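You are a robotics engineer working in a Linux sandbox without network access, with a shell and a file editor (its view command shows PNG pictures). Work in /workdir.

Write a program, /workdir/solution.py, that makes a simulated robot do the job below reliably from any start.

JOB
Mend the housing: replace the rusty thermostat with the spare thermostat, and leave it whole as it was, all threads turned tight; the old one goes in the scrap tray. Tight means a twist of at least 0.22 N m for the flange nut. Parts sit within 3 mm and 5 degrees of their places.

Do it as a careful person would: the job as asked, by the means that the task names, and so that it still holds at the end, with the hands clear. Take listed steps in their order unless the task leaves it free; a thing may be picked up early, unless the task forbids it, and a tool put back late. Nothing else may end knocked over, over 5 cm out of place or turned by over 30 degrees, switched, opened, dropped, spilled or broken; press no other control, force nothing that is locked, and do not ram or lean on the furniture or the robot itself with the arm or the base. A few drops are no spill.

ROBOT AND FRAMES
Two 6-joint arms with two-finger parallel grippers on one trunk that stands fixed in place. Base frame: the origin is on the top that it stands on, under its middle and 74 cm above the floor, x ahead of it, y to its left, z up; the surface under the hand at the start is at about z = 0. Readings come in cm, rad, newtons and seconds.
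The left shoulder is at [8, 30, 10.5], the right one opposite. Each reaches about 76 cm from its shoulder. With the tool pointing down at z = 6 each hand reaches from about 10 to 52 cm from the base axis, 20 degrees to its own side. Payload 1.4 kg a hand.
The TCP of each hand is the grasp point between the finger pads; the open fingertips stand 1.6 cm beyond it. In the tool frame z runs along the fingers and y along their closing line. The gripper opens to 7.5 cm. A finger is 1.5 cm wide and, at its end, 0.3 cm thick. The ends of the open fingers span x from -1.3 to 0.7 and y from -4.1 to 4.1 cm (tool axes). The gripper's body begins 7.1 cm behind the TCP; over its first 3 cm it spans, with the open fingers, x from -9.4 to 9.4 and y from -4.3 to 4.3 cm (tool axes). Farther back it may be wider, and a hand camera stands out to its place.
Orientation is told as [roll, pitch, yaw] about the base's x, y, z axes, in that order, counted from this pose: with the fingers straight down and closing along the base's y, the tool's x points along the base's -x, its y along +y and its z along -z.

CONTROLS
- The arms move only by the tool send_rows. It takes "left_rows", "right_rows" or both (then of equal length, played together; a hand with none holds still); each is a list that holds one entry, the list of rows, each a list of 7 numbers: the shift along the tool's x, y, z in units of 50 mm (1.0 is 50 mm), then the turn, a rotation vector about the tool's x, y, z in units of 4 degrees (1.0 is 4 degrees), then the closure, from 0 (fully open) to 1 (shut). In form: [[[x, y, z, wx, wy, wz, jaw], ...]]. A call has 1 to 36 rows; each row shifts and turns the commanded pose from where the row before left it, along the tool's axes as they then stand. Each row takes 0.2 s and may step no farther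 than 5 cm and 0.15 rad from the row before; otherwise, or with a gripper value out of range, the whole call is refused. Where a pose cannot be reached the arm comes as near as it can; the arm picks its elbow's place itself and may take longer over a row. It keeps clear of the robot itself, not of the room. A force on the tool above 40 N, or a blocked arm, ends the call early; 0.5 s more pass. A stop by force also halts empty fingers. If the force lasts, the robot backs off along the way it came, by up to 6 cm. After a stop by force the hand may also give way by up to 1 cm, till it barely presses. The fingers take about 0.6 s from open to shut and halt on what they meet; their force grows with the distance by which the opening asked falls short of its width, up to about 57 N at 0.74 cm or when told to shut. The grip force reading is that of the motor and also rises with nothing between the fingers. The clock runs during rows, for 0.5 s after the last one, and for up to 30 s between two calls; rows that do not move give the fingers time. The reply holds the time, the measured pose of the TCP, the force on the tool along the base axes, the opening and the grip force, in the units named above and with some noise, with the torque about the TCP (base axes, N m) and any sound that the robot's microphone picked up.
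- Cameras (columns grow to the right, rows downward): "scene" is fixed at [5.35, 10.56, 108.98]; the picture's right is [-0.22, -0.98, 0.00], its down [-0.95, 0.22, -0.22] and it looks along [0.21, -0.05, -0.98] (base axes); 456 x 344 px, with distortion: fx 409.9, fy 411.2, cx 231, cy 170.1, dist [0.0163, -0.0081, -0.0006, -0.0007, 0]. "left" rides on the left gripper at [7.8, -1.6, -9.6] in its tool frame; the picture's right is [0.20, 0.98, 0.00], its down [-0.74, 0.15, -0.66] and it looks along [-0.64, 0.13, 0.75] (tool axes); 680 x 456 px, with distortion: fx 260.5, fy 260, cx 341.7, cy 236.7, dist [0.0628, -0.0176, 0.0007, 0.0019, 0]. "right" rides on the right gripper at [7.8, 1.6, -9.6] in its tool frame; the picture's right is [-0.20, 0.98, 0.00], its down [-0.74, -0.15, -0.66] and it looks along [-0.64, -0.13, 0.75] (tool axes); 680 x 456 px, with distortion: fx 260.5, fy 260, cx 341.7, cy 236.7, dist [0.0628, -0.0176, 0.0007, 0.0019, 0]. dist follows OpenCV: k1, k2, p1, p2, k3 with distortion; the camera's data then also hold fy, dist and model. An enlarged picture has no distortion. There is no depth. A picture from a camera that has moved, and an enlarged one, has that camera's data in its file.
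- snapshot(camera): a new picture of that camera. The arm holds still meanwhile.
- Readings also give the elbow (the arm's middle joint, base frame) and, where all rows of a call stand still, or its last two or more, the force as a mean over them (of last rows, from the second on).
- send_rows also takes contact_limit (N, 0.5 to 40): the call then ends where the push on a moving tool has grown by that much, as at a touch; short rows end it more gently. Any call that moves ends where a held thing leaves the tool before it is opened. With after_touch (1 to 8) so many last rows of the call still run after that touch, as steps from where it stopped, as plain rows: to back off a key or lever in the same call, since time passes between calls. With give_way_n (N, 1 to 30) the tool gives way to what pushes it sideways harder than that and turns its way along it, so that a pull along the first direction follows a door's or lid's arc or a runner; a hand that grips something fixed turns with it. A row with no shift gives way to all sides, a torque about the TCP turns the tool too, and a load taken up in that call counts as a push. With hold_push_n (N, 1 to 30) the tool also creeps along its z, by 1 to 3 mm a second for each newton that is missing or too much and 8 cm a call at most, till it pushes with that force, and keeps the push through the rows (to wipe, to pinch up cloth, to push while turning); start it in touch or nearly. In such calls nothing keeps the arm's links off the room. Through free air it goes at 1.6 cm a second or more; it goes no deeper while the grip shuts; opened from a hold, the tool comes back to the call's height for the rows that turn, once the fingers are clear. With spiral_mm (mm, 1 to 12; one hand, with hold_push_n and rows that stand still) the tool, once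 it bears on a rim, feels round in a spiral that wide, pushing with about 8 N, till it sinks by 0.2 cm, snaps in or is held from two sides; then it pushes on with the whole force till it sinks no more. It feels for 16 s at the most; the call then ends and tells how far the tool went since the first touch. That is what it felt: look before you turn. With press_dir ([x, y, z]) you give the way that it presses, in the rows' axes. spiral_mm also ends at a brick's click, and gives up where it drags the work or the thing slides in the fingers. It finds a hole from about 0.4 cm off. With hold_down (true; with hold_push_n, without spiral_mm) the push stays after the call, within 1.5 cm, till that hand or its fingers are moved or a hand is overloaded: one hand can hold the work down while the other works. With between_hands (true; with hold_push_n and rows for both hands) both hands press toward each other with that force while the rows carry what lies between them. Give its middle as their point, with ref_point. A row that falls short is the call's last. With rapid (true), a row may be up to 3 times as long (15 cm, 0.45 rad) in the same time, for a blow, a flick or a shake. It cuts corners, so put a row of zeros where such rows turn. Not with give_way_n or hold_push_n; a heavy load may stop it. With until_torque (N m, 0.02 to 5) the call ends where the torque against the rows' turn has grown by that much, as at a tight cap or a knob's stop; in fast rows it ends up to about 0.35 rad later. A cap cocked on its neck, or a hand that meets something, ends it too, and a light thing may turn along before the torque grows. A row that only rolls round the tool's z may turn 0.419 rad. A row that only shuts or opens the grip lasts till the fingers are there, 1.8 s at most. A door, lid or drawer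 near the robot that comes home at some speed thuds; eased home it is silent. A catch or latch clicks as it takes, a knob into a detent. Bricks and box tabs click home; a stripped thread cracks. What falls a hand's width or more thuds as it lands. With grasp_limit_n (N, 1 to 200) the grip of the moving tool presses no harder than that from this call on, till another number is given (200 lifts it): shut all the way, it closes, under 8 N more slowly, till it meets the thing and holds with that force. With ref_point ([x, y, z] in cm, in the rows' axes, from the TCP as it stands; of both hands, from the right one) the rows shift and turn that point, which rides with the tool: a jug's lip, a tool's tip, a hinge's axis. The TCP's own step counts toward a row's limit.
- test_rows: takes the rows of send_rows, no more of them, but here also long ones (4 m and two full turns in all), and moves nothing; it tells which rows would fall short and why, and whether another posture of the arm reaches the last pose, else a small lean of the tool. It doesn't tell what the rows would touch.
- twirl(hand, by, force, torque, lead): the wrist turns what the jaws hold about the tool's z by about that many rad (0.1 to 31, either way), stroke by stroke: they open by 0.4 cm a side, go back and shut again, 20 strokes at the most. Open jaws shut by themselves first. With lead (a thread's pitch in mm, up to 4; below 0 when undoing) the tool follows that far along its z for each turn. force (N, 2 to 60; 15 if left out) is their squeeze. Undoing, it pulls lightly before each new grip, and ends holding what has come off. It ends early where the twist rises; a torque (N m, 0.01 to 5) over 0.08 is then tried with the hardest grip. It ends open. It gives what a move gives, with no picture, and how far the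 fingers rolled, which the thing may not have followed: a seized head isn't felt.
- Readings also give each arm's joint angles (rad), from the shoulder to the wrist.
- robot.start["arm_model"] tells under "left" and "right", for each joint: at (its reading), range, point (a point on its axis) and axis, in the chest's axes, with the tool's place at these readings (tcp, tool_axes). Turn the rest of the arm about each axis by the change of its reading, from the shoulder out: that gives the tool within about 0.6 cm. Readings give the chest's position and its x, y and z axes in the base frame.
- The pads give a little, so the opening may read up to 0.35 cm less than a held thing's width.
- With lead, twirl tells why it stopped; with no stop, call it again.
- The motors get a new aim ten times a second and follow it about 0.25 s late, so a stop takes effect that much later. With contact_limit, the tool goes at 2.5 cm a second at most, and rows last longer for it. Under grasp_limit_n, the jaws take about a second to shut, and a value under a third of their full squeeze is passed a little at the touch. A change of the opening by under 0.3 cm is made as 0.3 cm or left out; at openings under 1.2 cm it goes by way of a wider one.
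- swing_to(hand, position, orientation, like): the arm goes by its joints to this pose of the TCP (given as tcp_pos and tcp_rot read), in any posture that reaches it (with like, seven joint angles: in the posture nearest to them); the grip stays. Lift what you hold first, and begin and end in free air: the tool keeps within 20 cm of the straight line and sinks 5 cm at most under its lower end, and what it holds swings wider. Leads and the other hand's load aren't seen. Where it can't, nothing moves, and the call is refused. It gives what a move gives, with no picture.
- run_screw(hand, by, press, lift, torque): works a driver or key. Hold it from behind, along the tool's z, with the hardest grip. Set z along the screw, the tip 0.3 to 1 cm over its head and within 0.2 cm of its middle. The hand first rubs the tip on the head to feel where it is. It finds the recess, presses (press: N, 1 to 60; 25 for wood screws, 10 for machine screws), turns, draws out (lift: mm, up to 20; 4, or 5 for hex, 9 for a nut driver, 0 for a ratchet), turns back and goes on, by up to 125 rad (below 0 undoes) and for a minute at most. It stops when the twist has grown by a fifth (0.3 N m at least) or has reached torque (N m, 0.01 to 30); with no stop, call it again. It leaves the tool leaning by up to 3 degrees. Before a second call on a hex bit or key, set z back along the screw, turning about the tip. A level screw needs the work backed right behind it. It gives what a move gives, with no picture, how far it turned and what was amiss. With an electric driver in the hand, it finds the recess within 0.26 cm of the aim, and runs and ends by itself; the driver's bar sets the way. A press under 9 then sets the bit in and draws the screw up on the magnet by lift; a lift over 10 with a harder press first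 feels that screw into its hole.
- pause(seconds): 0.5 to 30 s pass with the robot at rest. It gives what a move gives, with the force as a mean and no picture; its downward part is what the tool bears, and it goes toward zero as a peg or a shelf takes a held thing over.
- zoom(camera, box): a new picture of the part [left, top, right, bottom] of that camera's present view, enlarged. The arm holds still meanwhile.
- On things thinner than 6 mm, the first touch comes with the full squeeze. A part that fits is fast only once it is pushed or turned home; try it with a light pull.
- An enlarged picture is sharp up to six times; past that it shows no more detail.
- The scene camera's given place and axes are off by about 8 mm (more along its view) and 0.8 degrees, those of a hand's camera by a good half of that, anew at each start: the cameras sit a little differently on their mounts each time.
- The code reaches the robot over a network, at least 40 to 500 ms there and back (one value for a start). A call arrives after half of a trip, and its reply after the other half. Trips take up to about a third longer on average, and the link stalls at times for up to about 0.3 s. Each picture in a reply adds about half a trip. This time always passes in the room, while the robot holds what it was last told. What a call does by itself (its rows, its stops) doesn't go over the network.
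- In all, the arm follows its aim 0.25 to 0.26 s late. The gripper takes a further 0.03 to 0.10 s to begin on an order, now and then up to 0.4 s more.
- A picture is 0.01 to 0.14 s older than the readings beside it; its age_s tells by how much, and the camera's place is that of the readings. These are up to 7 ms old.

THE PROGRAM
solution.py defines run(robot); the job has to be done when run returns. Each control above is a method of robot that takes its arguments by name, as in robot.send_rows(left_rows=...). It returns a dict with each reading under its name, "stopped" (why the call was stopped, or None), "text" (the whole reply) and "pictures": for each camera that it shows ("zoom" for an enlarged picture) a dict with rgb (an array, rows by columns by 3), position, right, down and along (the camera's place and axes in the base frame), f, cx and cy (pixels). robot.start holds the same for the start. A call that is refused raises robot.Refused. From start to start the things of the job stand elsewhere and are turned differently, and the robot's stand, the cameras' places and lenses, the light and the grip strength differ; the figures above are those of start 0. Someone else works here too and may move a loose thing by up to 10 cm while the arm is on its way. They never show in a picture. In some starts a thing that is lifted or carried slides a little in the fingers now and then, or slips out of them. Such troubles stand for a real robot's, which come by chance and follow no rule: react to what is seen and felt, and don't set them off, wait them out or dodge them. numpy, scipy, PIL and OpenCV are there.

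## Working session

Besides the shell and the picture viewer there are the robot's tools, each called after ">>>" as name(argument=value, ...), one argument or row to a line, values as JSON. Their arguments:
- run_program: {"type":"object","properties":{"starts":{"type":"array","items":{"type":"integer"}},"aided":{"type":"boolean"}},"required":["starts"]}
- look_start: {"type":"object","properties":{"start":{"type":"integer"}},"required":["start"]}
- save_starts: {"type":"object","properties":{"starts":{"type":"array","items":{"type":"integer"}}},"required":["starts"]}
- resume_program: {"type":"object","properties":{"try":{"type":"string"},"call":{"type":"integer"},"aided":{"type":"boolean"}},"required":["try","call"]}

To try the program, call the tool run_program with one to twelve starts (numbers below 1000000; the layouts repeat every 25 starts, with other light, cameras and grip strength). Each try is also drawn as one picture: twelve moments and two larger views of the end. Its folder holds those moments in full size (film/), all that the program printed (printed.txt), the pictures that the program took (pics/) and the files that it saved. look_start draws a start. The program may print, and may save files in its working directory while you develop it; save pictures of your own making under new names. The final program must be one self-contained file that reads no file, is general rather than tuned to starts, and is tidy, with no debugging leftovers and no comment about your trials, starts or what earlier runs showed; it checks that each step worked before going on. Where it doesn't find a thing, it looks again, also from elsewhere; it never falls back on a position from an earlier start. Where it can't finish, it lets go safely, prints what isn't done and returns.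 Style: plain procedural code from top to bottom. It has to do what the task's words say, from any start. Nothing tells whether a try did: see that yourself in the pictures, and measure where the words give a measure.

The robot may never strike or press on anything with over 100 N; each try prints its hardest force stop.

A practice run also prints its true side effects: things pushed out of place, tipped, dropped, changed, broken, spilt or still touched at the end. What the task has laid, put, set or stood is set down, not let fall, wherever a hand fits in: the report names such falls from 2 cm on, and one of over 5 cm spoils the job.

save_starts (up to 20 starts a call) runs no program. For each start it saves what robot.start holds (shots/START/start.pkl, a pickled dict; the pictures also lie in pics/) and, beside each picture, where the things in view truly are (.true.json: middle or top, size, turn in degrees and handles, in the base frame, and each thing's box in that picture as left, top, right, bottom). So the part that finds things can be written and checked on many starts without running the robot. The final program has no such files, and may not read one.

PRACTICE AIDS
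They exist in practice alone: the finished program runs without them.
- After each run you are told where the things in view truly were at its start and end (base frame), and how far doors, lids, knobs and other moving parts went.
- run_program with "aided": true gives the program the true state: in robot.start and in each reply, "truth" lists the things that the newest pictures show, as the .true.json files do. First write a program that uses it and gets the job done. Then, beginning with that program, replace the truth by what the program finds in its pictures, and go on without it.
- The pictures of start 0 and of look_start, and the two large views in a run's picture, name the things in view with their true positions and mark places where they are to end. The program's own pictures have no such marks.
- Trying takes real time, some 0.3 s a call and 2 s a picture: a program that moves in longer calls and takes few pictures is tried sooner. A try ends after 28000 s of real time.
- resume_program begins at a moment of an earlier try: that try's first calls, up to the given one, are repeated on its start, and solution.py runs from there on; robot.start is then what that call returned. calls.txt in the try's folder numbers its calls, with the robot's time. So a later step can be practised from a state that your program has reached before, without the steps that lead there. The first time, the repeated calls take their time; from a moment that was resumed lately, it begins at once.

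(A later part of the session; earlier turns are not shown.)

```bash
cd /workdir && cat src/g_carry.py
```

```text
# ---------------------------------------------------------------- planning a carry

FAR_SIDE = 14           # a hand works no farther than this beyond the middle, where the other arm waits
LEANS = range(-44, 45, 4)
BODY_EDGES = surface_points(BODY[:1])

failed = []             # poses of the tool for taking or leaving a thing that were tried in vain


def pinches(x, z, yaw=0., cost=0.):
    """Grips whose fingertips reach down to the height z at x, leaning about their closing line, with their costs."""
    return [(cost + abs(lean) * .8,
             tool_pose((x, 0, z + .7 * abs(np.sin(np.radians(lean)))), yaw, lean, yaw) @ frame((0, 0, -TIP)))
            for lean in (0, 10, -10, 20, -20, 30, -30)]


def on_housing(pose):
    return norm(pose[:2, 3] - pose_of('housing')[:2, 3]) < 6 and pose[2, 3] > 3


def on_stud(name, pose):
    return name in NUTS and on_housing(pose) and norm((pose - stud(name, 0))[:2, 3]) < .6 and tilt_of(pose) < 25


def rise_at(name, pose):
    """How far a thing at this pose has to rise to be free."""
    return things[name]['rise'] if on_housing(pose) else .7


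def fingertips(tool):
    """The height of the fingertips' lowest corner."""
    return apply(tool, [(.7, 0, TIP), (-.56, 0, TIP)])[:, 2].min()


def grip_on_floor(name, pose, grip):
    """The grip, raised so far that the fingertips just touch what a loose thing lies on."""
    if on_housing(pose) or name == 'gasket' and norm((pose - pose_of('gasket rest'))[:2, 3]) < 2.5:
        return grip
    return inv(pose) @ raised(pose @ grip, max(0, heights_of(name, pose)[0] - .03 - fingertips(pose @ grip)))


def clears_bench(tool):
    """Whether the gripper's body stays above the bench, and above whatever may stand on it."""
    points = apply(tool, BODY_EDGES)
    low = points[points[:, 2] < CLUTTER_HEIGHT]
    cells = np.clip(((low - BENCH[0, 0])[:, :2] / CELL).astype(int), 0, np.array(bare.shape) - 1)
    return (low[:, 2] > 1).all() and bare[cells[:, 0], cells[:, 1]].all()


def finger_room(name, tool, opening):
    """The gap between the open fingers and all but this thing; what lies below their tips doesn't count."""
    points = obstacles(name)
    return room(finger_model(opening), tool, points[points[:, 2] > fingertips(tool) + .3])


def workable(hand, name, pose, grip, opening=None):
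    """Whether the hand can take or leave a thing at this pose with this grip."""
    thing, tool, home = things[name], pose @ grip, shoulder(hand)
    if on_stud(name, pose):
        return (hand is thing['hand'] and miss(grip, NUT_GRIP) < .45
                and abs(wrap(yaw_of(pose) - thing['first'] - 30)) < 30.1)
    if norm(tool[:2, 3] - home[:2]) > 58 or tool[1, 3] * np.sign(home[1]) < -FAR_SIDE:
        return False
    if tool[2, 2] > -.7 or abs(tool[2, 1]) > .45 or not clears_bench(tool):
        return False
    if min(reach_to_spare(hand, raised(tool, z)) for z in (rise_at(name, pose) + .5, 0)) < 1.5:
        return False
    return (room(BODY, tool, obstacles(name)) > 1
            and finger_room(name, tool, opening or thing['opening']) > (-.2 if on_housing(pose) or opening else .8))


def effort(hand, tool):
    return norm(tool[:2, 3] - shoulder(hand)[:2]) / 2 + awkwardness(hand, tool)


def takings(name, pose):
    """The ways to take a thing at this pose, as (cost, hand, the thing's pose turned by its symmetry, grip)."""
    thing = things[name]
    grips = [(cost, start, grip_on_floor(name, start, grip)) for cost, grip in thing['grips']
             for start in (pose @ frame(yaw=turn) for turn in range(0, 360, thing['period']))]
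    return [(cost + effort(hand, start @ grip), hand, start, grip)
            for cost, start, grip in grips for hand in hands.values() if workable(hand, name, start, grip)]


def awkwardness(hand, pose):
    """A cost for turning the camera away from the housing, or the wrist far from its middle, or for a failed pose."""
    facing = heading(-pose[:3, 0])
    away = 0 if on_housing(pose) else abs(wrap(facing - heading(pose_of('housing')[:3, 3] - pose[:3, 3])))
    gaps = [gap_between(pose, other) for other in failed if norm((pose - other)[:3, 3]) < 4]
    return (away / 40 + abs(wrap(facing - heading(pose[:3, 3] - shoulder(hand)))) / 30
            + sum(50 * np.exp(-norm(gap[3:]) / .4) for gap in gaps))


def easiest(name, ways, goals, opening=None):
    """The cheapest way and goal that go together, as (hand, start, grip, goal); None if there is none."""
    pairs = [(cost + extra + awkwardness(hand, goal @ grip), i, k)
             for i, (cost, hand, _, grip) in enumerate(ways) for k, (extra, goal) in enumerate(goals)]
    for _, i, k in sorted(pairs)[:1500]:
        if workable(ways[i][1], name, goals[k][1], ways[i][3], opening):
            return (*ways[i][1:], goals[k][1])


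def free_spots(name):
    """Points of the bench with room for a thing and the fingers, and a cost for those with little of it."""
    clearance = cv2.distanceTransform(cv2.medianBlur(bare.astype('u1'), 5), cv2.DIST_L2, 5) * CELL
    points, spots = obstacles(name)[:, :2], []
    for point, clear in zip(BENCH[::6, ::6].reshape(-1, 3), clearance[::6, ::6].ravel()):
        gap = min(clear, norm(points - point[:2], axis=1).min()) - max(things[name]['span'] + 1.2, 4.2)
        from_shoulders = min(norm((point - shoulder(hand))[:2]) for hand in hands.values())
        if gap > 0 and 13 < point[0] < 33.5 and from_shoulders > 19:
            spots.append((3 * max(0, 2.5 - gap), point))
    return spots


def bench_goals(name):
    """Places to park a thing, the near ones being cheapest. The nuts leave the best place to the elbow."""
    start = pose_of(name)
    kept = sorted(bench_goals('elbow'), key=lambda goal: goal[0])[:1] if name in NUTS else []
    return [(cost + norm(point[:2] - start[:2, 3]) + abs(turn) / 30, frame(point, yaw=yaw_of(start) + turn))
            for cost, point in free_spots(name) for turn in (0, 40, -40, 80, -80)
            if all(norm(point - place[:3, 3]) > things['elbow']['span'] + 4.5 for _, place in kept)]


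def plan_carry(name, goals):
    """(hand, start, grip, goal, whether that is the last goal): straight there, or to a stopover; None if neither."""
    thing = things[name]
    if thing['on'] in hands:
        ways = [(0, hands[thing['on']], pose_of(name), inv(thing['pose']))]
    else:
        ways = takings(name, pose_of(name))
    plan = easiest(name, ways, goals)
    if plan:
        return (*plan, True)
    spots = sorted(free_spots(name), key=lambda spot: spot[0] + max(norm(spot[1] - shoulder(hand))
                                                                    for hand in hands.values()))
    for _, point in spots[:48:4] if ways else ():
        stops = [(0, frame(point, yaw=yaw)) for yaw in range(0, 360, 45)]
        while plan := easiest(name, ways, stops):
            if easiest(name, takings(name, plan[3]), goals):
                return (*plan, False)
            stops = [stop for stop in stops if stop[1] is not plan[3]]


def waist(place, width, turns=range(0, 180, 15), lean=0.):
    """A place where a thing can be pinched: its axis leans from z toward x, the closing lines turn round that axis."""
    axes = Rotation.from_euler('y', lean, degrees=True).as_matrix()
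    return [(place, width, axes @ level(turn + side)) for turn in turns for side in (0, 180)]


def waist_grips(name):
    """(cost, grip, opening) for each way to pinch a thing at a waist, however it lies."""
    pose, grips = pose_of(name), []
    own = apply(pose, things[name]['points'])
    for place, width, across in things[name]['waists']:
        closing, solids = pose[:3, :3] @ across, finger_model(width + .5) + finger_model(width + 1.2) + BODY
        slope, yaw = np.degrees(np.arcsin(np.clip(closing[2], -1, 1))), heading(closing) - 90
        for lean in LEANS if abs(slope) < 26 else ():
            tool = (tool_pose(apply(pose, place), yaw) @ twist(np.radians([0, 0, 0, -slope, 0, 0]))
                    @ twist(np.radians([0, 0, 0, 0, lean, 0])) @ frame((0, 0, min(width / 5, .7) - TIP)))
            if room(solids, tool, own) > 0:
                grips.append((abs(lean) / 4 + abs(slope) / 3, grip_on_floor(name, pose, inv(pose) @ tool), width + 1.2))
    return grips


def leaning_lies(name, grip):
    """For each lean of the hand, the pose in which its load just touches the bench over the origin, with a cost."""
    lies = []
    for lean in LEANS:
        lie = tool_pose((0, 0, 0), 0, lean) @ inv(grip)
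        floor = min(heights_of(name, lie)[0], fingertips(lie @ grip))
        lies.append((tilt_of(lie) + abs(lean) / 4,
                     frame(-apply(lie, things[name]['middle']) * [1, 1, 0] - floor * UP) @ lie))
    return lies


def plan_standing(hand, name, grip, opening):
    """Where and how the hand best sets a thing on the open bench to make it stand; None if it can't."""
    spots = sorted((cost + norm((point - pose_of(name)[:3, 3])[:2]) / 3, *point) for cost, point in free_spots(name))
    goals = [(cost + extra, frame(point, yaw=yaw) @ lie)
             for cost, lie in sorted(leaning_lies(name, grip), key=lambda lie: lie[0])[:3]
             for extra, *point in spots[:60:3] for yaw in range(0, 360, 30)]
    plan = easiest(name, [(0, hand, None, grip)], goals, opening)
    return plan and plan[3]


# ---------------------------------------------------------------- picking and placing

def lose(name, why):
    put(name, pose_of(name))
    things[name]['lost'] = True
    raise Mishap(f'the {name} {why}')


def sight(hand, name):
    """Measure the hand, and a thing that it doesn't hold."""
    locate_hand(hand)
    flat, tilted = spread(.6, .6, .3, .7, .7, 6), spread(.5, .5, .5, 5, 5, 5)
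    if things[name]['on'] == 'housing':
        doubts = [spread(.1, .1, .08, .7, .7, 4), spread(.2, .2, .4, 5, 5, 5)]
    elif is_part(name):
        doubts = [flat, tilted] if tilt_of(pose_of(name)) < 3 else [tilted]
    else:
        doubts = [flat]
    return any(measure(hand, name, sigma) for sigma in doubts)


def has_load(hand, name):
    """Tell whether the hand has the thing, and measure how it lies in the fingers."""
    doubts = spread(.3, .05, .3, 1.5, 6, 2), spread(.9, .15, .9, 4.5, 18, 6), spread(.3, .2, .3, 20, 20, 20)
    return hand['width'] > .5 and any(measure(hand, name, sigma, hand['pose'][:3, :3]) for sigma in doubts)


def check_load(hand, name):
    if not has_load(hand, name):
        raise Mishap(f"the fingers don't have the {name}")


def ready_jaws(hand, width):
    """Set the empty jaws, first lifting the fingers clear of all that they would touch on the way."""
    swept = [solid(np.vstack([now['points'], then['points']]), None)
             for now, then in zip(finger_model(hand['width']), finger_model(width))]
    points, start = obstacles(), hand['pose']
    height = next(z for z in range(20) if room(swept, aloft(hand, start, start[2, 3] + z), points) > .3 or z > 12)
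    if height:
        withdraw(hand, height)
    set_jaws(hand, width)


def gasket_clings(hand):
    """Tell whether the gasket has come up with the held elbow."""
    locate_hand(hand)
    check_load(hand, 'elbow')
    stuck, seated = pose_of('elbow') @ frame((0, 0, -GASKET_THICK)), pose_of('housing') @ things['gasket']['seat']
    view = look(hand, (stuck + seated)[:3, 3] / 2, 8)
    fits = [fit_thing(hand, view, 'gasket', guess, spread(.1, .1, .3, 4, 4, 2))
            for guess in (stuck, seated, shifted(seated, gap_between(seated, stuck) / 2))]
    pose, match = max(fits, key=lambda result: result[1])
    clings = match > .5 and norm((pose - stuck)[:3, 3]) < .35
    put('gasket', pose if match > .5 else seated, 'elbow' if clings else 'housing')
    return clings


def strip_gasket(hand):
    """Lift the elbow off its studs. If the gasket clings to it, keep up a twist, so that the studs shear it off."""
    low = pose_of('housing') @ frame((0, 0, STUD_TOP - .4))
    move(hand, carried_to('elbow', low), .2, .4)
    for aside, yaw in ((0, 9), (0, -9), (.5, 9), (-.5, -9)):
        if not gasket_clings(hand):
            return
        if height_of('elbow') > STUD_TOP - .1:
            insert(hand, 'elbow', low, .95)
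        twisted = carried_to('elbow', low @ frame((0, aside, 0), yaw=yaw))
        follow(hand, line(hand['pose'], twisted, .2) + line(twisted, raised(twisted, 1.5), .07))
    if gasket_clings(hand):
        raise Trouble("the gasket doesn't come off the elbow")


def short_of(name, grip, distance):
    """The pose from which the hand comes to this grip: from above on the housing, elsewhere along its fingers."""
    tool = pose_of(name) @ grip
    return raised(tool, distance) if on_housing(pose_of(name)) else tool @ frame((0, 0, distance / tool[2, 2]))


def pick(hand, name, grip, opening=None):
    """Take a thing and lift it free."""
    thing = things[name]
    over = max(heights_of(name, pose_of(name))[1] + 1.2, 5.5) + TIP - (pose_of(name) @ grip)[2, 3]
    failed.append(pose_of(name) @ grip)
    ready_jaws(hand, opening or thing['opening'])
    travel(hand, aloft(hand, short_of(name, grip, 2.4 if thing['on'] == 'housing' else over), 0))
    for distance in (1.5, 0, 0):
        if not sight(hand, name):
            lose(name, "isn't where it was")
        move(hand, short_of(name, grip, distance), .12, .7)
    if miss(hand['pose'], pose_of(name) @ grip) > .4:
        raise Mishap(f"the fingers don't get round the {name}")
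    start = pose_of(name)
    set_jaws(hand, 0, thing['force'])
    put(name, start, hand['name'])
    free = raised(hand['pose'], rise_at(name, start) + .3)
    if name == 'elbow' and on_housing(start) and things['gasket']['on'] == 'housing':
        strip_gasket(hand)
    move(hand, free, .3, .4)
    check_load(hand, name)
    failed.pop()


def carried_to(name, pose):
    """The pose of the hand that brings its load to this pose."""
    return pose @ inv(things[name]['pose'])


def press_down(hand, target):
    """Aim below a pose until something bears the hand, then ease off."""
    for depth in (.6, 1.1, 1.6):
        follow(hand, line(hand['pose'], raised(target, -depth), .2))
        if hand['pose'][2, 3] - target[2, 3] + depth > .35:
            break
    follow(hand, [raised(hand['pose'], -.05)])


def withdraw(hand, height):
    """Lift the hand straight up."""
    follow(hand, line(hand['pose'], aloft(hand, hand['pose'], hand['pose'][2, 3] + height), .8))


def let_go(hand, name, on=None):
    put(name, pose_of(name), on)
    set_jaws(hand, max(things[name]['opening'], hand['width'] + 1))
    withdraw(hand, 2.4)


def footprint(name, pose):
    return norm((BENCH - pose[:3, 3])[..., :2], axis=2) < things[name]['span'] + 1


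def check_place(hand, name, goal, base):
    """Make sure that the base for a thing is still there, or the bench still bare; give the goal as it now is."""
    if base:
        before, hover = pose_of(base), hand['pose']
        if not sight(hand, base):
            things[base]['lost'] = True
            find(base)
            if norm(pose_of(base)[:2, 3] - before[:2, 3]) > 1:
                raise Mishap(f"the {base} isn't where it was")
            put(base, before)
            travel(hand, hover)
        return pose_of(base) @ inv(before) @ goal
    locate_hand(hand)
    maps = from_above(hand, overview(hand), 0, hiding(()))
    taken = cv2.erode((maps['any'] & ~maps['bench']).astype('u1'), np.ones((4, 4))) > 0
    if (taken & footprint(name, goal)).any():
        bare[footprint(name, goal)] = False
        raise Mishap(f'the place for the {name} is taken')
    return goal


def set_down(hand, name, goal, base):
    """Stand the held thing on the bench, or on its base."""
    over = carried_to(name, goal)
    failed.append(over)
    travel(hand, aloft(hand, over, over[2, 3] + 5.3 - heights_of(name, goal)[0]))
    goal = check_place(hand, name, goal, base)
    for height in (1.2, .5):
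        check_load(hand, name)
        move(hand, carried_to(name, raised(goal, height)), .2)
    press_down(hand, carried_to(name, goal))
    if offset_from(name, goal)[1] > 1:
        bare[footprint(name, goal)] = False
        raise Mishap(f"the {name} doesn't get down to its place")
    failed.pop()
    let_go(hand, name)
    if not sight(hand, name) or base and offset_from(name, goal)[0] > 2:
        lose(name, "didn't stay where it was put")


def offset_from(name, goal):
    """How far a thing is from a pose: sideways, in height, and in degrees."""
    gap = gap_between(goal, pose_of(name))
    return norm(gap[:2]), gap[2], np.degrees(norm(gap[3:]))


def line_up(hand, name, pose):
    """Bring the held thing to a pose in free air, measuring both the hand and the thing."""
    for _ in range(4):
        locate_hand(hand)
        check_load(hand, name)
        aside, above, turned = offset_from(name, pose)
        if aside + turned * .03 < .09 and abs(above) < .15:
            break
        move(hand, carried_to(name, pose), .07, .5)


def insert(hand, name, goal, rise=None):
    """Lower the held thing over its studs or into its bore, and try again where it catches."""
    rise = rise or things[name]['rise']
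    travel(hand, carried_to(name, raised(goal, rise + .5)))
    for _ in range(5):
        line_up(hand, name, raised(goal, rise))
        for height in (max(rise - 1, 0), 0):
            follow(hand, line(hand['pose'], carried_to(name, raised(goal, height - .3)), .15))
            locate_hand(hand)
            check_load(hand, name)
            if offset_from(name, goal)[1] > height + .2:
                break
        else:
            return
        move(hand, raised(hand['pose'], rise + .2 - offset_from(name, goal)[1]), .3, .4)
    raise Mishap(f"the {name} doesn't go into its place")


def seat(hand, name, goal):
    """Put the held thing in its place on the housing and check that it sits there."""
    insert(hand, name, goal)
    let_go(hand, name, 'housing')
    if not sight(hand, name):
        lose(name, "didn't stay where it was put")
    aside, above, turned = offset_from(name, goal)
    if aside > .25 or above > .2 or turned > 4:
        raise Mishap(f"the {name} doesn't sit in its place")


def give_up_load(hand):
    """Lower whatever the fingers may still hold until something bears it, and open them."""
    load, start = load_of(hand), hand['pose']
    if load:
        for height in np.arange(start[2, 3] - 1, TIP, -1) if hand['width'] > .1 else ():
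            follow(hand, [raised(start, height - start[2, 3])])
            if hand['pose'][2, 3] > height + .5:
                break
        put(load, pose_of(load))
        things[load]['lost'] = True
    if hand['jaw'] == 1:
        set_jaws(hand, max(hand['width'] + .8, NUT_OPEN))


def stand_up(name):
    """Take a thing that has toppled or lies in a tight spot by its waist, and set it on the open bench.

    The hand leans one way to take it and the other way to leave it; what is left of its tilt falls out by itself.
    """
    pose, ways = pose_of(name), []
    for cost, grip, opening in waist_grips(name):
        able = [hand for hand in hands.values() if workable(hand, name, pose, grip, opening)]
        if able:
            cost += min(lie[0] for lie in leaning_lies(name, grip))
            cost += 30 * max(0, .6 - finger_room(name, pose @ grip, opening))
            ways += [(cost + effort(hand, pose @ grip) / 2, hand, grip, opening) for hand in able]
    for _, hand, grip, opening in sorted(ways, key=lambda way: way[0]):
        if (goal := plan_standing(hand, name, grip, opening)) is not None:
            break
    else:
        raise Trouble(f'the {name} or its place is out of reach')
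    try:
        pick(hand, name, grip, opening)
        better = plan_standing(hand, name, inv(things[name]['pose']), opening)
        set_down(hand, name, goal @ grip @ things[name]['pose'] if better is None else better, None)
    except Mishap:
        give_up_load(hand)
        raise


def bring(name, goals, base=None, finish=seat):
    """Carry a thing to the bench or onto a base; goals gives its possible poses there, with their costs."""
    find(name)
    find(base)
    for _ in range(8):
        plan, held = plan_carry(name, goals(name)), things[name]['on'] in hands
        if plan is None and (held or tilt_of(pose_of(name)) < 10 and takings(name, pose_of(name))):
            raise Trouble(f'no place for the {name} is within reach')
        if plan is None:
            stand_up(name)
            continue
        hand, start, grip, goal, last = plan
        if not held:
            put(name, start, things[name]['on'])
            pick(hand, name, grip)
        elif last and base == 'housing':
            return finish(hand, name, goal)
        else:
            set_down(hand, name, goal, base if last else None)
            if last:
                return
    raise Mishap(f"the {name} doesn't get to its place")
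```

```bash
cd /workdir && cat src/h_nut.py src/y_main.py
```

```text
# ---------------------------------------------------------------- the nuts

NUT_OPEN = 2.           # the jaws' opening between two strokes
PITCH = .125
NUT_FREE = STUD_TOP - .27       # an undone nut rests on the stud's tip at this height
NUT_GRIP = frame((.2, 0, .27 + TIP), TOOL_DOWN)
TIGHT = .34             # N m as read: the 0.22 that the job asks for, the wrist's friction, and a margin


def stud(name, height, yaw=0.):
    """The pose of a nut on its stud; yaw is counted in the base frame."""
    return frame(apply(pose_of('housing'), (0, things[name]['side'] * STUD_Y, height)), yaw=yaw)


def choose_strokes(name):
    """Note the hand, and the sixth of a turn through which it has most room to work this nut."""
    solids, points, options = BODY + finger_model(NUT_OPEN), obstacles(*NUTS), []
    points = points[(points[:, 2] > NUT_SEAT + .2) & (norm(points[:, :2] - stud(name, 0)[:2, 3], axis=1) > .6)]
    outward = yaw_of(pose_of('housing')) + 90 * things[name]['side']
    for hand in hands.values():
        for first in outward + np.arange(-94, 35, 2):
            spare = min(reach_to_spare(hand, stud(name, z, yaw) @ NUT_GRIP)
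                        for z in (NUT_SEAT, NUT_FREE + 1.2) for yaw in (first, first + 60))
            if spare > 2:
                gaps = [room(solids, stud(name, NUT_SEAT, first + turn) @ NUT_GRIP, points)
                        for turn in range(0, 61, 10)]
                merit = np.minimum(gaps, .6).mean() + .05 * min(spare, 4) - abs(first + 30 - outward) / 1000
                options.append((merit, hand['name'], first))
    if not options:
        raise Trouble(f'neither hand reaches the {name}')
    things[name].update(hand=hands[max(options)[1]], first=max(options)[2])


def hand_yaw(hand, name):
    """The yaw of the hand that works this nut, in the range of its strokes."""
    middle = things[name]['first'] + 30
    return middle + wrap(heading(-hand['pose'][:3, 0]) - middle)


def arc(hand, name, end, step=7.6, push=0.):
    """Poses that turn the hand round the nut's axis to this yaw, in steps of about so many degrees."""
    begin = hand_yaw(hand, name)
    yaws = np.linspace(begin, end, max(1, int(round(abs(end - begin) / step))) + 1)[1:]
    return [stud(name, height_of(name) - push, yaw) @ NUT_GRIP for yaw in yaws]


def go_round(hand, name, yaw):
    """Open the jaws and go round the nut to this yaw."""
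    path = arc(hand, name, yaw)
    follow(hand, path, NUT_OPEN)
    step_to(hand, path[-1])
    note_sag(hand, path[-1], .3)
    trim(hand, path[-1], .2)
    if miss(hand['pose'], path[-1]) > .45:
        raise Mishap(f"the fingers don't get round the {name}")


def measure_nut(hand, name):
    locate_hand(hand)
    if not any(measure(hand, name, spread(aside, aside, rise, 1, 1, 15)) for aside, rise in ((.05, .1), (.15, .3))):
        lose(name, "isn't on its stud")


def view_nut(hand, name):
    """Measure the hand and the nut, from the end of the stroke where the pipe hides least of it."""
    go_round(hand, name, things[name]['first'] + 60 * (things[name]['side'] < 0))
    measure_nut(hand, name)


def over_nut(name, height):
    """The hand's pose for gripping the nut if it were at this height, turned where the fingers have room."""
    return stud(name, height, things[name]['first'] + 30 - 15 * things[name]['side']) @ NUT_GRIP


def inspect_nut(name):
    """Measure a nut from above, without touching anything; give its yaw."""
    hand = things[name]['hand']
    ready_jaws(hand, things[name]['opening'])
    travel(hand, aloft(hand, over_nut(name, NUT_FREE + 2), 0))
    measure_nut(hand, name)
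    return yaw_of(pose_of(name))


def reach_nut(hand, name):
    """Bring the open fingers down round a nut that is on its stud."""
    inspect_nut(name)
    move(hand, over_nut(name, NUT_FREE + .9), .1, .4)
    move(hand, over_nut(name, height_of(name)), .35, .4)
    if hand['pose'][2, 3] > over_nut(name, height_of(name))[2, 3] + .35:
        raise Mishap(f"the fingers don't get round the {name}")


def turn_nut(hand, name, end, step=7.6, push=0., **options):
    """Grip the nut and turn it until the hand has this yaw; tell whether it got there without a stop."""
    begin = hand_yaw(hand, name)
    done = follow(hand, arc(hand, name, end, step, push), 0, **options)
    yaw = hand_yaw(hand, name)
    put(name, stud(name, min(height_of(name) + PITCH * (yaw - begin) / 360, NUT_FREE), yaw), 'housing')
    if hand['width'] < 1:
        raise Mishap(f"the fingers don't have the {name}")
    return done


def stroke(hand, name, way, **options):
    """Go back with open jaws to a pair of flats, and turn the nut: way is 1 to undo it, -1 to do it up."""
    end = things[name]['first'] + 30 + 30 * way
    go_round(hand, name, end - way * ((way * (end - yaw_of(pose_of(name))) - 5) % 60 + 5))
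    return turn_nut(hand, name, end, **options)


def lifts_off(hand, name):
    """Pull lightly on the gripped nut; if it comes, the hand holds it from now on."""
    gripping = hand['pose']
    follow(hand, line(gripping, raised(gripping, .8), .2))
    if hand['pose'][2, 3] - gripping[2, 3] > .4:
        put(name, hand['pose'] @ inv(NUT_GRIP), hand['name'])
        return True
    follow(hand, [gripping])
    return False


def undo_nut(name):
    """Unscrew a nut, lift it off and park it on the bench."""
    find(name)
    if things[name]['on'] == 'housing':
        choose_strokes(name)
        hand = things[name]['hand']
        reach_nut(hand, name)
        for count in range(1, 80):
            stroke(hand, name, 1)
            if height_of(name) > NUT_FREE - .04 and lifts_off(hand, name):
                break
            if count % 6 == 1:
                view_nut(hand, name)
        else:
            raise Trouble(f"the {name} doesn't come off")
    bring(name, bench_goals)


def stud_goal(name):
    return [(0, stud(name, NUT_FREE, things[name]['first'] + 60))]


def start_thread(hand, name, goal):
    """Set the held nut on its stud and turn it until a pull no longer lifts it."""
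    for _ in range(4):
        insert(hand, name, goal)
        if not workable(hand, name, goal, inv(things[name]['pose'])):
            raise Mishap(f'the {name} has slid in the fingers')
        set_jaws(hand, 0)
        put(name, pose_of(name), 'housing')
        turn_nut(hand, name, things[name]['first'], 4, .3)
        for _ in range(3):
            stroke(hand, name, -1, push=.3)
        if not lifts_off(hand, name):
            return
    raise Mishap(f"the {name} doesn't take the thread")


def twist_at_rest(hand):
    """The mean of several readings of the twist against doing the nut up."""
    return np.mean([take_in(link['robot'].pause(seconds=.5))[hand['name'] + '_torque'][2] for _ in range(5)])


def wind_up(hand, name):
    """Twist the gripped nut harder by small steps; tell whether it resists with the wanted twist."""
    flats = hand['width']
    for yaw in np.arange(hand_yaw(hand, name) - 1.5, things[name]['first'] - 3, -1.5):
        turn_nut(hand, name, yaw)
        pried = hand['width'] - flats       # the nut's corners pry the jaws open as they begin to slip
        if (hand['torque'][2] > TIGHT - .04 or pried > .06) and twist_at_rest(hand) > TIGHT - .04 * (pried > .06):
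            return True
        if pried > .1:
            break
    return False


def tighten(hand, name):
    """Do the nut up, slowly near its seat, until it is tight."""
    for count in range(1, 80):
        near, loose = height_of(name) < NUT_SEAT + .18, height_of(name) > NUT_FREE - .12
        stopped = not stroke(hand, name, -1, step=2.5 if near else 7.6, push=.3 * loose, until_torque=.15)
        if stopped and wind_up(hand, name):
            break
        if stopped or count % 6 == 0:
            view_nut(hand, name)
    else:
        raise Trouble(f"the {name} doesn't come tight")
    gripped = hand_yaw(hand, name)
    set_jaws(hand, NUT_OPEN)
    withdraw(hand, 2.4)
    things[name]['tight at'] = inspect_nut(name)
    if wrap(things[name]['tight at'] - gripped, 60) > 7:
        raise Mishap(f'the {name} has turned back')
    if height_of(name) > NUT_SEAT + .25:
        raise Trouble(f'the {name} binds above its seat')


def refit_nut(name):
    """Put a nut back on its stud, unless it is there, and tighten it."""
    hand = things[name]['hand']
    find(name)
    if things[name]['on'] == 'housing':
        reach_nut(hand, name)
    else:
        bring(name, stud_goal, 'housing', start_thread)
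    tighten(hand, name)


def secure_nuts():
    """Work on one nut may nudge the elbow, which turns the other back: tighten anew until neither has moved."""
    for _ in range(6):
        moved = next((name for name in NUTS if things[name]['lost']
                      or wrap(inspect_nut(name) - things[name]['tight at'], 60) > 1.5), None)
        if moved is None:
            return
        persist(refit_nut, moved)
    raise Trouble("the nuts don't stay tight")


# ---------------------------------------------------------------- the job

def add_thing(name, model, period=360, stride=180, heights=(0,), match=.5, **handling):
    """Note a thing whose place isn't known yet.

    period is its symmetry in degrees; a search tries its yaw in strides, at these heights; match is the share of
    its edges that a picture has to show. handling gives its seat on the housing, how far it has to rise from there
    to be free, its grips, the waists by which it can be righted, and the jaws' opening and force.
    """
    points = surface_points(model)
    middle = (points.max(0) + points.min(0)) / 2
    things[name] = dict(model=model, pose=EYE, on=None, lost=True, period=period, stride=stride, heights=heights,
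                        match=match, points=points, middle=middle, radius=norm(points - middle, axis=1).max(),
                        top=points[:, 2].max(), span=norm(points[:, :2], axis=1).max(), **handling)


def begin(robot):
    link.update(robot=robot, working=None)
    for name in ('right', 'left'):
        hands[name] = new_hand(name, robot.start)
    take_in(robot.start)
    bare[:] = False
    failed.clear()
    add_thing('housing', HOUSING)
    add_thing('gasket rest', REST, period=180)
    add_thing('tray', TRAY, period=180, stride=90, match=.6)
    add_thing('gasket', GASKET, seat=frame((0, 0, DECK_Z)), stride=90, heights=(REST_TOP, 0),
              grips=[grip for yaw, way in ((0, 1), (180, -1))
                     for grip in pinches(4.5 * way, -.25, yaw) + pinches(-4.7 * way, -.25, yaw, 8)],
              waists=[pinch for turn in (0, 180) for radius, width, bearing, across in
                      ((4.5, 2.2, 0, 90), (3.9, 3., 0, 0), (4., 3.2, 90, 90), (2.9, 1., 33, 33), (2.9, 1., -33, -33))
                      for pinch in waist(radius * level(bearing + turn) + UP * GASKET_THICK / 2, width, [across])],
              opening=3.4, force=12, rise=STUD_TOP - DECK_Z + .25)
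    add_thing('elbow', ELBOW, seat=frame((0, 0, DECK_Z + GASKET_THICK)), grips=pinches(0, 1.15),
              waists=waist((0, 0, 2.2), 5.4) + waist((2.6, 0, 5.83), 3., lean=72.5),
              opening=6.4, force=50, rise=STUD_TOP - DECK_Z - GASKET_THICK + .25)
    for name, side in zip(NUTS, (-1, 1)):
        add_thing(name, NUT, 60, 30, seat=frame((0, side * STUD_Y, NUT_SEAT)), grips=[(0, NUT_GRIP)],
                  waists=waist((0, 0, .45), 1.6), opening=2.4, force=40, rise=.5, side=side)
    bridge = dict(period=180, stride=30, seat=frame((0, 0, THERMOSTAT_SEAT), yaw=90), grips=pinches(0, 3.65),
                  waists=waist((0, 0, 2.92), 5.4), opening=2.4, force=50, rise=DECK_Z - THERMOSTAT_SEAT + .3)
    add_thing('spare thermostat', thermostat_model('steel', 'brass'), **bridge)
    add_thing('old thermostat', thermostat_model('rust', 'rust'), match=.36, heights=(0, TRAY_FLOOR), **bridge)
    for name in ('old thermostat', 'gasket', 'elbow', *NUTS):
        things[name].update(pose=things[name]['seat'], on='housing', lost=False)


def rest_goals(name):
    """The poses that a thing may take on the gasket's rest, with their costs."""
    return [(0, pose_of('gasket rest') @ frame((0, 0, REST_TOP), yaw=yaw)) for yaw in (0, 180)]


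def tray_goals(name):
    """The poses that a thing may take in the tray, with their costs."""
    return [(abs(x) * 2, pose_of('tray') @ frame((x, 0, TRAY_FLOOR), yaw=yaw))
            for x in (0, 2, -2) for yaw in range(0, 360, 20)]


def seat_goals(name):
    """A part's pose on the housing; if it fits both ways round, the way it was before costs less."""
    pose = pose_of('housing') @ things[name]['seat']
    return [(0, pose)] + [(20, pose @ frame(yaw=180))] * (name != 'elbow')


def recover():
    """After a mishap, let go of what isn't properly held and lift the hand clear."""
    hand = hands.get(link['working'])
    if hand is not None:
        if not (load_of(hand) and has_load(hand, load_of(hand))):
            give_up_load(hand)
        withdraw(hand, 3)


def persist(step, *arguments):
    """Do a step, going on from where it stands after each mishap."""
    for attempt in range(12):
        try:
            if attempt:
                recover()
            return step(*arguments)
        except Mishap as mishap:
            print('Trying again:', mishap)
    raise Trouble('it went wrong too often')


def park_load(hand):
    if load_of(hand):
        persist(bring, load_of(hand), bench_goals)


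def clear_away():
    """Set down whatever is still held, and take both hands clear."""
    for step in (park_load, give_up_load, go_home):
        for hand in hands.values():
            try:
                step(hand)
            except Exception as trouble:
                print(f'While clearing away: {trouble}.')


STEPS = [('find the housing and the parts', survey),
         ('take off the right nut', undo_nut, 'right nut'),
         ('take off the left nut', undo_nut, 'left nut'),
         ('take off the elbow', bring, 'elbow', bench_goals),
         ('lay the gasket on its rest', bring, 'gasket', rest_goals, 'gasket rest'),
         ('put the old thermostat in the tray', bring, 'old thermostat', tray_goals, 'tray'),
         ('fit the spare thermostat', bring, 'spare thermostat', seat_goals, 'housing'),
         ('fit the gasket', bring, 'gasket', seat_goals, 'housing'),
         ('fit the elbow', bring, 'elbow', seat_goals, 'housing'),
         ('fit and tighten the left nut', refit_nut, 'left nut'),
         ('fit and tighten the right nut', refit_nut, 'right nut'),
         ('check that both nuts have stayed tight', secure_nuts)]


def run(robot):
    begin(robot)
    for index, (_, *step) in enumerate(STEPS):
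        try:
            persist(*step)
        except Exception as trouble:        # whatever the cause, the hands still have to let go
            print(f"Stopping: {trouble}. Not done: {'; '.join(text for text, *_ in STEPS[index:])}.")
            break
    else:
        print('The thermostat is replaced and both nuts are tight.')
    clear_away()
```

```bash
cd /workdir && cat mk.sh; echo ---; cat tools/off.py; echo ---; cat /tmp/w/off1.py; echo ---; cat tools/dev.py; ls runs | tail -30; ls runs/034_start148 | head -20
```

```text
#!/bin/bash
cd /workdir; cat src/[a-y]_*.py tools/dev.py "$@" > solution.py; python3 -m py_compile solution.py
---
import types,pickle,sys,glob,os,time
exec(open('/workdir/solution.py').read()); print=say
def loadp(f):
    d=pickle.load(open(f,'rb'))
    for n,h in d['hands'].items(): hands[n].update(h)
    for n,t in d['things'].items(): things[n].update({k: hands[v] if k=='hand' else v for k,v in t.items()})
    return hands[d['hand']], dict(d['view'],rgb=cv2.imdecode(d['png'],1))
def start_from(run,k=-1):
    R='/workdir/runs/'+run
    restore(types.SimpleNamespace(start=None), sorted(glob.glob(R+'/s[0-9]*.pkl'))[k]); return R
def overlay(hand,view,name,pose,text=''):
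    im=(255*(view['rgb']/255.)**.75).astype('u1'); cam=hand['pose']@hand['mount']
    if pose is not None:
        P,_=outline(view,[(things[name]['model'],inv(cam)@pose)],[(m,inv(cam)@p) for m,p in hiding([name])],6)
        for u,v in project(view,P): cv2.circle(im,(int(u*16),int(v*16)),14,(255,0,0),-1,cv2.LINE_AA,4)
    cv2.putText(im,text,(4,30),0,.8,(255,255,0),2); return im[...,::-1]
def montage(ims,c=3):
    w=min(680,1400//c); ims=[cv2.resize(im,(w,w*456//680),interpolation=cv2.INTER_AREA) for im in ims]
    while len(ims)%c: ims.append(ims[0]*0)
    cv2.imwrite('/workdir/v/a.png',np.vstack([np.hstack(ims[i:i+c]) for i in range(0,len(ims),c)]))
---
exec(open('/workdir/tools/off.py').read())
import re
for run in ('034_start148','025_start131','034_start145','034_start137','034_start146'):
    R=start_from(run,1); L=open(R+'/log.txt').read().split('\n')
    zooms=[int(l.split()[0]) for l in open(R+'/calls.txt') if 'zoom' in l]
    D={'l':[],'r':[]}
    for a,b in zip(L,L[1:]):
        m=re.match(r'\s*(\d+)\s+\d+ (move|travel) ([lr]) \[(.*?)\] yaw (\S+)',a); n=re.match(r'\s*(\d+)\s+\d+\s+loc \w+ True \S+ \S+ \[(.*?)\]',b)
        if m and n and int(n[1])==int(m[1])+1 and int(n[1]) in zooms:
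            hand,view=loadp(R+'/p%03d.pkl'%(zooms.index(int(n[1]))+1))
            p=inv(pose_of('housing'))@hand['pose']; d=p[:3,3]-np.array(m[4].split(),float)
            tot=np.array(n[2].split(),float)
            D[m[3]].append(np.r_[p[:3,:3].T@d, wrap(yaw_of(p@frame(axes=TOOL_DOWN))-float(m[5])), hand['pose'][:3,:3].T@tot])
    for h,v in D.items(): v=np.array(v); print(run,h,len(v),'reading step',np.median(v[:,:4],0),'sd',v[:,:4].std(0),'loc',np.median(v[:,4:],0))
---


# ================= development only =================
import pickle as _pk, time as _tm, traceback as _tb
np.set_printoptions(precision=2, suppress=True, linewidth=170)
say = print
def print(*a, **k):
    with open('log.txt', 'a') as f: say('%4d %4.0f' % (_N['call'], _N['t']), *a, file=f, **k)
    if str(a[0]).startswith(('Trying', 'Stopping', 'The ')): say('%d t%.0f' % (_N['call'], _N['t']), *a)
_N = dict(fit=0, pic=0, call=-1, t=0); _M = [0]; RESUME = None; LAST = 99
def wrapped(f):
    old = globals()[f.__name__]
    return lambda *a, **k: f(old, *a, **k)
@wrapped
def take_in(old, r):
    _N['call'] += 1; _N['t'] = r['t']
    if r.get('stopped') or 'out of reach' in r['text']: print('STOP', r['stopped'], [l for l in r['text'].split('\n') if 'reach' in l])
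    for l in r['text'].split('\n'):
        if any(w in l.lower() for w in ('sound', 'heard', 'thud', 'click', 'crack')): print('SOUND', l)
    return old(r)
@wrapped
def measure(old, hand, name, sigma, axes=None):
    b = pose_of(name); ok = old(hand, name, sigma, axes); g = gap_between(b, pose_of(name))
    print('  meas', name, ok, 'f%d m%.2f' % (_N['fit'], _M[0]), g[:3], np.degrees(g[3:]).round(1), '->', rel(pose_of(name))); return ok
@wrapped
def locate_hand(old, hand):
    b = hand['pose']; n = _N['fit']; ok = old(hand); g = gap_between(b, hand['pose'])
    if n != _N['fit']: print('  loc', hand['name'], ok, 'f%d m%.2f' % (_N['fit'], _M[0]), g[:3], np.degrees(g[3:]).round(1))
    return ok
def _state():
    return dict(hands={n: {k: v for k, v in h.items() if k != 'lens'} for n, h in hands.items()}, working=link['working'],
                things={n: {k: (v['name'] if k == 'hand' else v) for k, v in t.items() if k in KEEP} for n, t in things.items()})
KEEP = ('pose', 'on', 'lost', 'first', 'hand', 'tight at')
@wrapped
def enlarge(old, hand, box):
    view = old(hand, box); _N['pic'] += 1; _N['call'] += 1; view['id'] = _N['pic']
    _pk.dump(dict(view={k: v for k, v in view.items() if k != 'rgb'}, png=cv2.imencode('.jpg', view['rgb'], [1, 95])[1], hand=hand['name'], **_state()), open('p%03d.pkl' % _N['pic'], 'wb'))
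    return view
@wrapped
def fit(old, shots, pose, sigma, starts=60):
    out, match = old(shots, pose, sigma, starts); _N['fit'] += 1; _M[0] = match
    for k, (view, camera, parts, others) in enumerate(shots):
        im = (255 * (view['rgb'] / 255.) ** .75).astype('u1')
        P, _ = outline(view, [(m, inv(camera) @ out @ p) for m, p in parts], [(m, inv(camera) @ p) for m, p in others], 6)
        for u, v in project(view, P): cv2.circle(im, (int(u * 16), int(v * 16)), 12, (255, 0, 0), -1, cv2.LINE_AA, 4)
        cv2.putText(im, 'f%d p%s m%.2f' % (_N['fit'], view.get('id'), match), (4, 34), 0, .7, (255, 255, 0), 2)
        cv2.imwrite('f%03d%s.jpg' % (_N['fit'], 'abcdefgh'[k] if k else ''), im[..., ::-1], [1, 80])
    return out, match
def rel(pose, base=None):
    p = inv(pose_of('housing') if base is None else base) @ pose
    return '%s yaw %.1f tilt %.1f' % (p[:3, 3], yaw_of(p), tilt_of(p))
def show(hand, tag=''):
    print(tag, hand['name'][0], rel(hand['pose'] @ frame(axes=TOOL_DOWN)), 'F', hand['force'].round(1), 'T', hand['torque'], 'w', hand['width'])
def checkpoint(tag):
    _pk.dump(dict(_state(), bare=np.packbits(bare), step=_N.get('step'), N=dict(_N), lens={n: dict(h['lens'], rgb=h['lens']['rgb'].shape) for n, h in hands.items()}), open('s%04d.pkl' % _N['call'], 'wb'))
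    print('CHECK', tag)
def restore(robot, path):
    global new_hand, take_in
    d = _pk.load(open(path, 'rb')); keep = take_in
    new_hand = lambda n, s: dict(d['hands'][n], lens=dict(d['lens'][n], rgb=np.zeros(d['lens'][n]['rgb'], 'u1'))); take_in = lambda r: r
    begin(robot); take_in = keep
    for n, t in d['things'].items(): things[n].update({k: hands[v] if k == 'hand' else v for k, v in t.items()})
    bare[:] = np.unpackbits(d['bare'])[:bare.size].reshape(bare.shape); link['working'] = d['working']; _N.update(d['N'], **{'in': 0})
    return d['step']
@wrapped
def spot(old, hand, view, name, *a):
    n = _N['fit']; p = old(hand, view, name, *a)
    if _N['fit'] > n: print('spot', name, 'f%d-%d' % (n + 1, _N['fit']), None if p is None else (p[:3, 3], round(yaw_of(p)), 'tilt', round(tilt_of(p))))
    return p
@wrapped
def plan_carry(old, name, goals):
    t = _tm.process_time(); p = old(name, goals)
    if p is None: print('plan', name, None, '%.1fs' % (_tm.process_time() - t)); return p
    print('plan', name, p[0]['name'], 'tool', rel(p[1] @ p[2] @ frame(axes=TOOL_DOWN)), 'goal', p[3][:3, 3], round(yaw_of(p[3])), p[4], '%.1fs' % (_tm.process_time() - t)); return p
@wrapped
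def turn_nut(old, hand, name, end, *a, **k):
    try: return old(hand, name, end, *a, **k)
    finally: show(hand, 'turn to %.0f z%.2f' % (end - yaw_of(pose_of('housing')), height_of(name)))
def _traced(fname, check=False):
    old = globals()[fname]
    def new(hand, *a, **k):
        if check: checkpoint(fname)
        r = old(hand, *a, **k); show(hand, fname + (' %s' % r if r is not None else '')); return r
    globals()[fname] = new
for _f in ('twist_at_rest', 'strip_gasket', 'press_down', 'let_go', 'lifts_off', 'line_up', 'travel', 'move'): _traced(_f)
for _f in ('pick', 'insert', 'tighten', 'set_down'): _traced(_f, True)
@wrapped
def persist(old, step, *a):
    top = any(s[1:] == (step, *a) for s in STEPS) and not _N.get('in')
    if not top: print('PERSIST', step.__name__, a[:1]); return old(step, *a)
    checkpoint('STEP %s %s' % (step.__name__, a[:1])); _N['in'] = 1
    try: r = old(step, *a)
    finally: _N['in'] = 0
    _N['step'] += 1; return r
@wrapped
def stand_up(old, name):
    checkpoint('stand_up %s %s' % (name, rel(pose_of(name)))); return old(name)
@wrapped
def plan_standing(old, hand, name, grip, opening):
    t = _tm.process_time(); p = old(hand, name, grip, opening)
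    print('standing', hand['name'], 'take', rel(pose_of(name) @ grip @ frame(axes=TOOL_DOWN)), None if p is None else ('goal', rel(p), 'tool', rel(p @ grip @ frame(axes=TOOL_DOWN))), '%.1fs' % (_tm.process_time() - t)); return p
_run = run
def run(robot):
    global begin
    try:
        global RESUME
        if isinstance(RESUME, list):
            when = lambda r, c: next(float(l.split()[1]) for l in open('/workdir/runs/%s/calls.txt' % r) if l.split()[0] == str(c))
            RESUME = '/workdir/runs/%s/s%04d.pkl' % min(RESUME, key=lambda rc: abs(when(*rc) - robot.start['t']))
        _N['step'] = restore(robot, RESUME) if RESUME else 0
        if RESUME and tilt_of(pose_of('gasket')) > 90: put('gasket', pose_of('gasket') @ frame((0, 0, .3), TOOL_DOWN))
        if RESUME: begin = lambda r: None
        STEPS[:] = STEPS[_N['step']:LAST + 1]
        _run(robot)
    except Exception:
        print(_tb.format_exc()); say(_tb.format_exc()[-400:])
031_start1012
032_start1015
033_start1019
034_start137
034_start138
034_start139
034_start140
034_start141
034_start142
034_start143
034_start144
034_start145
034_start146
034_start147
034_start148
035_start142
036_start1012
037_start1019
038_start149
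038_start150
038_start151
038_start152
038_start153
038_start154
038_start155
038_start156
038_start157
038_start158
038_start159
038_start160
calls.txt
f001.jpg
f001b.jpg
f001c.jpg
f002.jpg
f002b.jpg
f002c.jpg
f003.jpg
f004.jpg
f005.jpg
f006.jpg
f007.jpg
f008.jpg
f009.jpg
f010.jpg
f011.jpg
f012.jpg
f013.jpg
f014.jpg
f015.jpg
```

```bash
cd /workdir && cat > mkdev.sh <<'E'
#!/bin/bash
cd /workdir; cat src/[a-y]_*.py tools/dev.py "$@" > tools/devbuild.py; python3 -m py_compile tools/devbuild.py
E
chmod +x mkdev.sh; ./mkdev.sh; sed -i "s#/workdir/solution.py#/workdir/tools/devbuild.py#" tools/off.py; grep -n "solution.py" tools/*.py tools/*.sh; python3 /tmp/w/off1.py; grep -n "CHECK\|Trying" runs/034_start148/log.txt | head -60
```

```text
tools/fake.py:34:    G={};exec(compile(open('/workdir/solution.py').read(),'solution.py','exec'),G);R=Fake(int(sys.argv[1]));frame=G['frame']
034_start148 l 6 reading step [ 0.06 -0.12 -0.07  0.11] sd [0.06 0.1  0.03 0.17] loc [ 0.11 -0.07 -0.09]
034_start148 r 55 reading step [-0.    0.04  0.   -0.07] sd [0.06 0.06 0.02 0.14] loc [0.01 0.05 0.  ]
025_start131 l 5 reading step [ 0.05 -0.09 -0.05  0.14] sd [0.03 0.08 0.05 0.16] loc [ 0.   -0.25 -0.05]
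025_start131 r 64 reading step [ 0.03  0.1  -0.   -0.03] sd [0.05 0.08 0.02 0.12] loc [0.02 0.08 0.01]
034_start145 l 2 reading step [-0.07  0.03 -0.   -0.13] sd [0.03 0.   0.   0.09] loc [-0.33  0.26 -0.02]
034_start145 r 49 reading step [ 0.02 -0.04 -0.02 -0.02] sd [0.04 0.06 0.03 0.09] loc [ 0.03 -0.06 -0.01]
034_start137 l 6 reading step [ 0.07 -0.05  0.01 -0.18] sd [0.06 0.06 0.05 0.19] loc [ 0.09 -0.05 -0.02]
034_start137 r 46 reading step [-0.03 -0.   -0.02 -0.  ] sd [0.06 0.04 0.03 0.14] loc [-0.02 -0.   -0.01]
034_start146 l 6 reading step [-0.18  0.06  0.03 -0.  ] sd [0.07 0.07 0.05 0.12] loc [-0.11  0.04  0.04]
034_start146 r 53 reading step [ 0.04 -0.04  0.02  0.07] sd [0.07 0.04 0.02 0.11] loc [ 0.04 -0.05  0.02]
1:   0    0 CHECK STEP survey ()
24:  57   81 CHECK STEP undo_nut ('right nut',)
82: 206  390 CHECK set_down
94: 220  409 CHECK STEP undo_nut ('left nut',)
154: 377  726 CHECK set_down
164: 391  743 CHECK STEP bring ('elbow',)
166: 391  743 CHECK pick
187: 421  788 CHECK set_down
197: 433  806 CHECK STEP bring ('gasket',)
199: 433  806 CHECK pick
214: 451  829 CHECK set_down
225: 463  846 CHECK STEP bring ('old thermostat',)
227: 463  846 CHECK pick
242: 482  875 CHECK set_down
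255: 497  896 CHECK STEP bring ('spare thermostat',)
257: 497  896 CHECK pick
272: 517  924 CHECK insert
363: 656 1090 CHECK STEP bring ('gasket',)
365: 656 1090 CHECK pick
377: 673 1115 CHECK insert
397: 700 1147 CHECK STEP bring ('elbow',)
399: 700 1147 CHECK pick
411: 715 1168 CHECK insert
427: 734 1193 CHECK STEP refit_nut ('left nut',)
429: 734 1193 CHECK pick
442: 752 1219 CHECK insert
467: 800 1290 CHECK tighten
535: 974 1645 CHECK STEP refit_nut ('right nut',)
537: 974 1645 CHECK pick
552: 995 1672 CHECK insert
570:1027 1727 CHECK tighten
641:1207 2096 CHECK STEP secure_nuts ()
```

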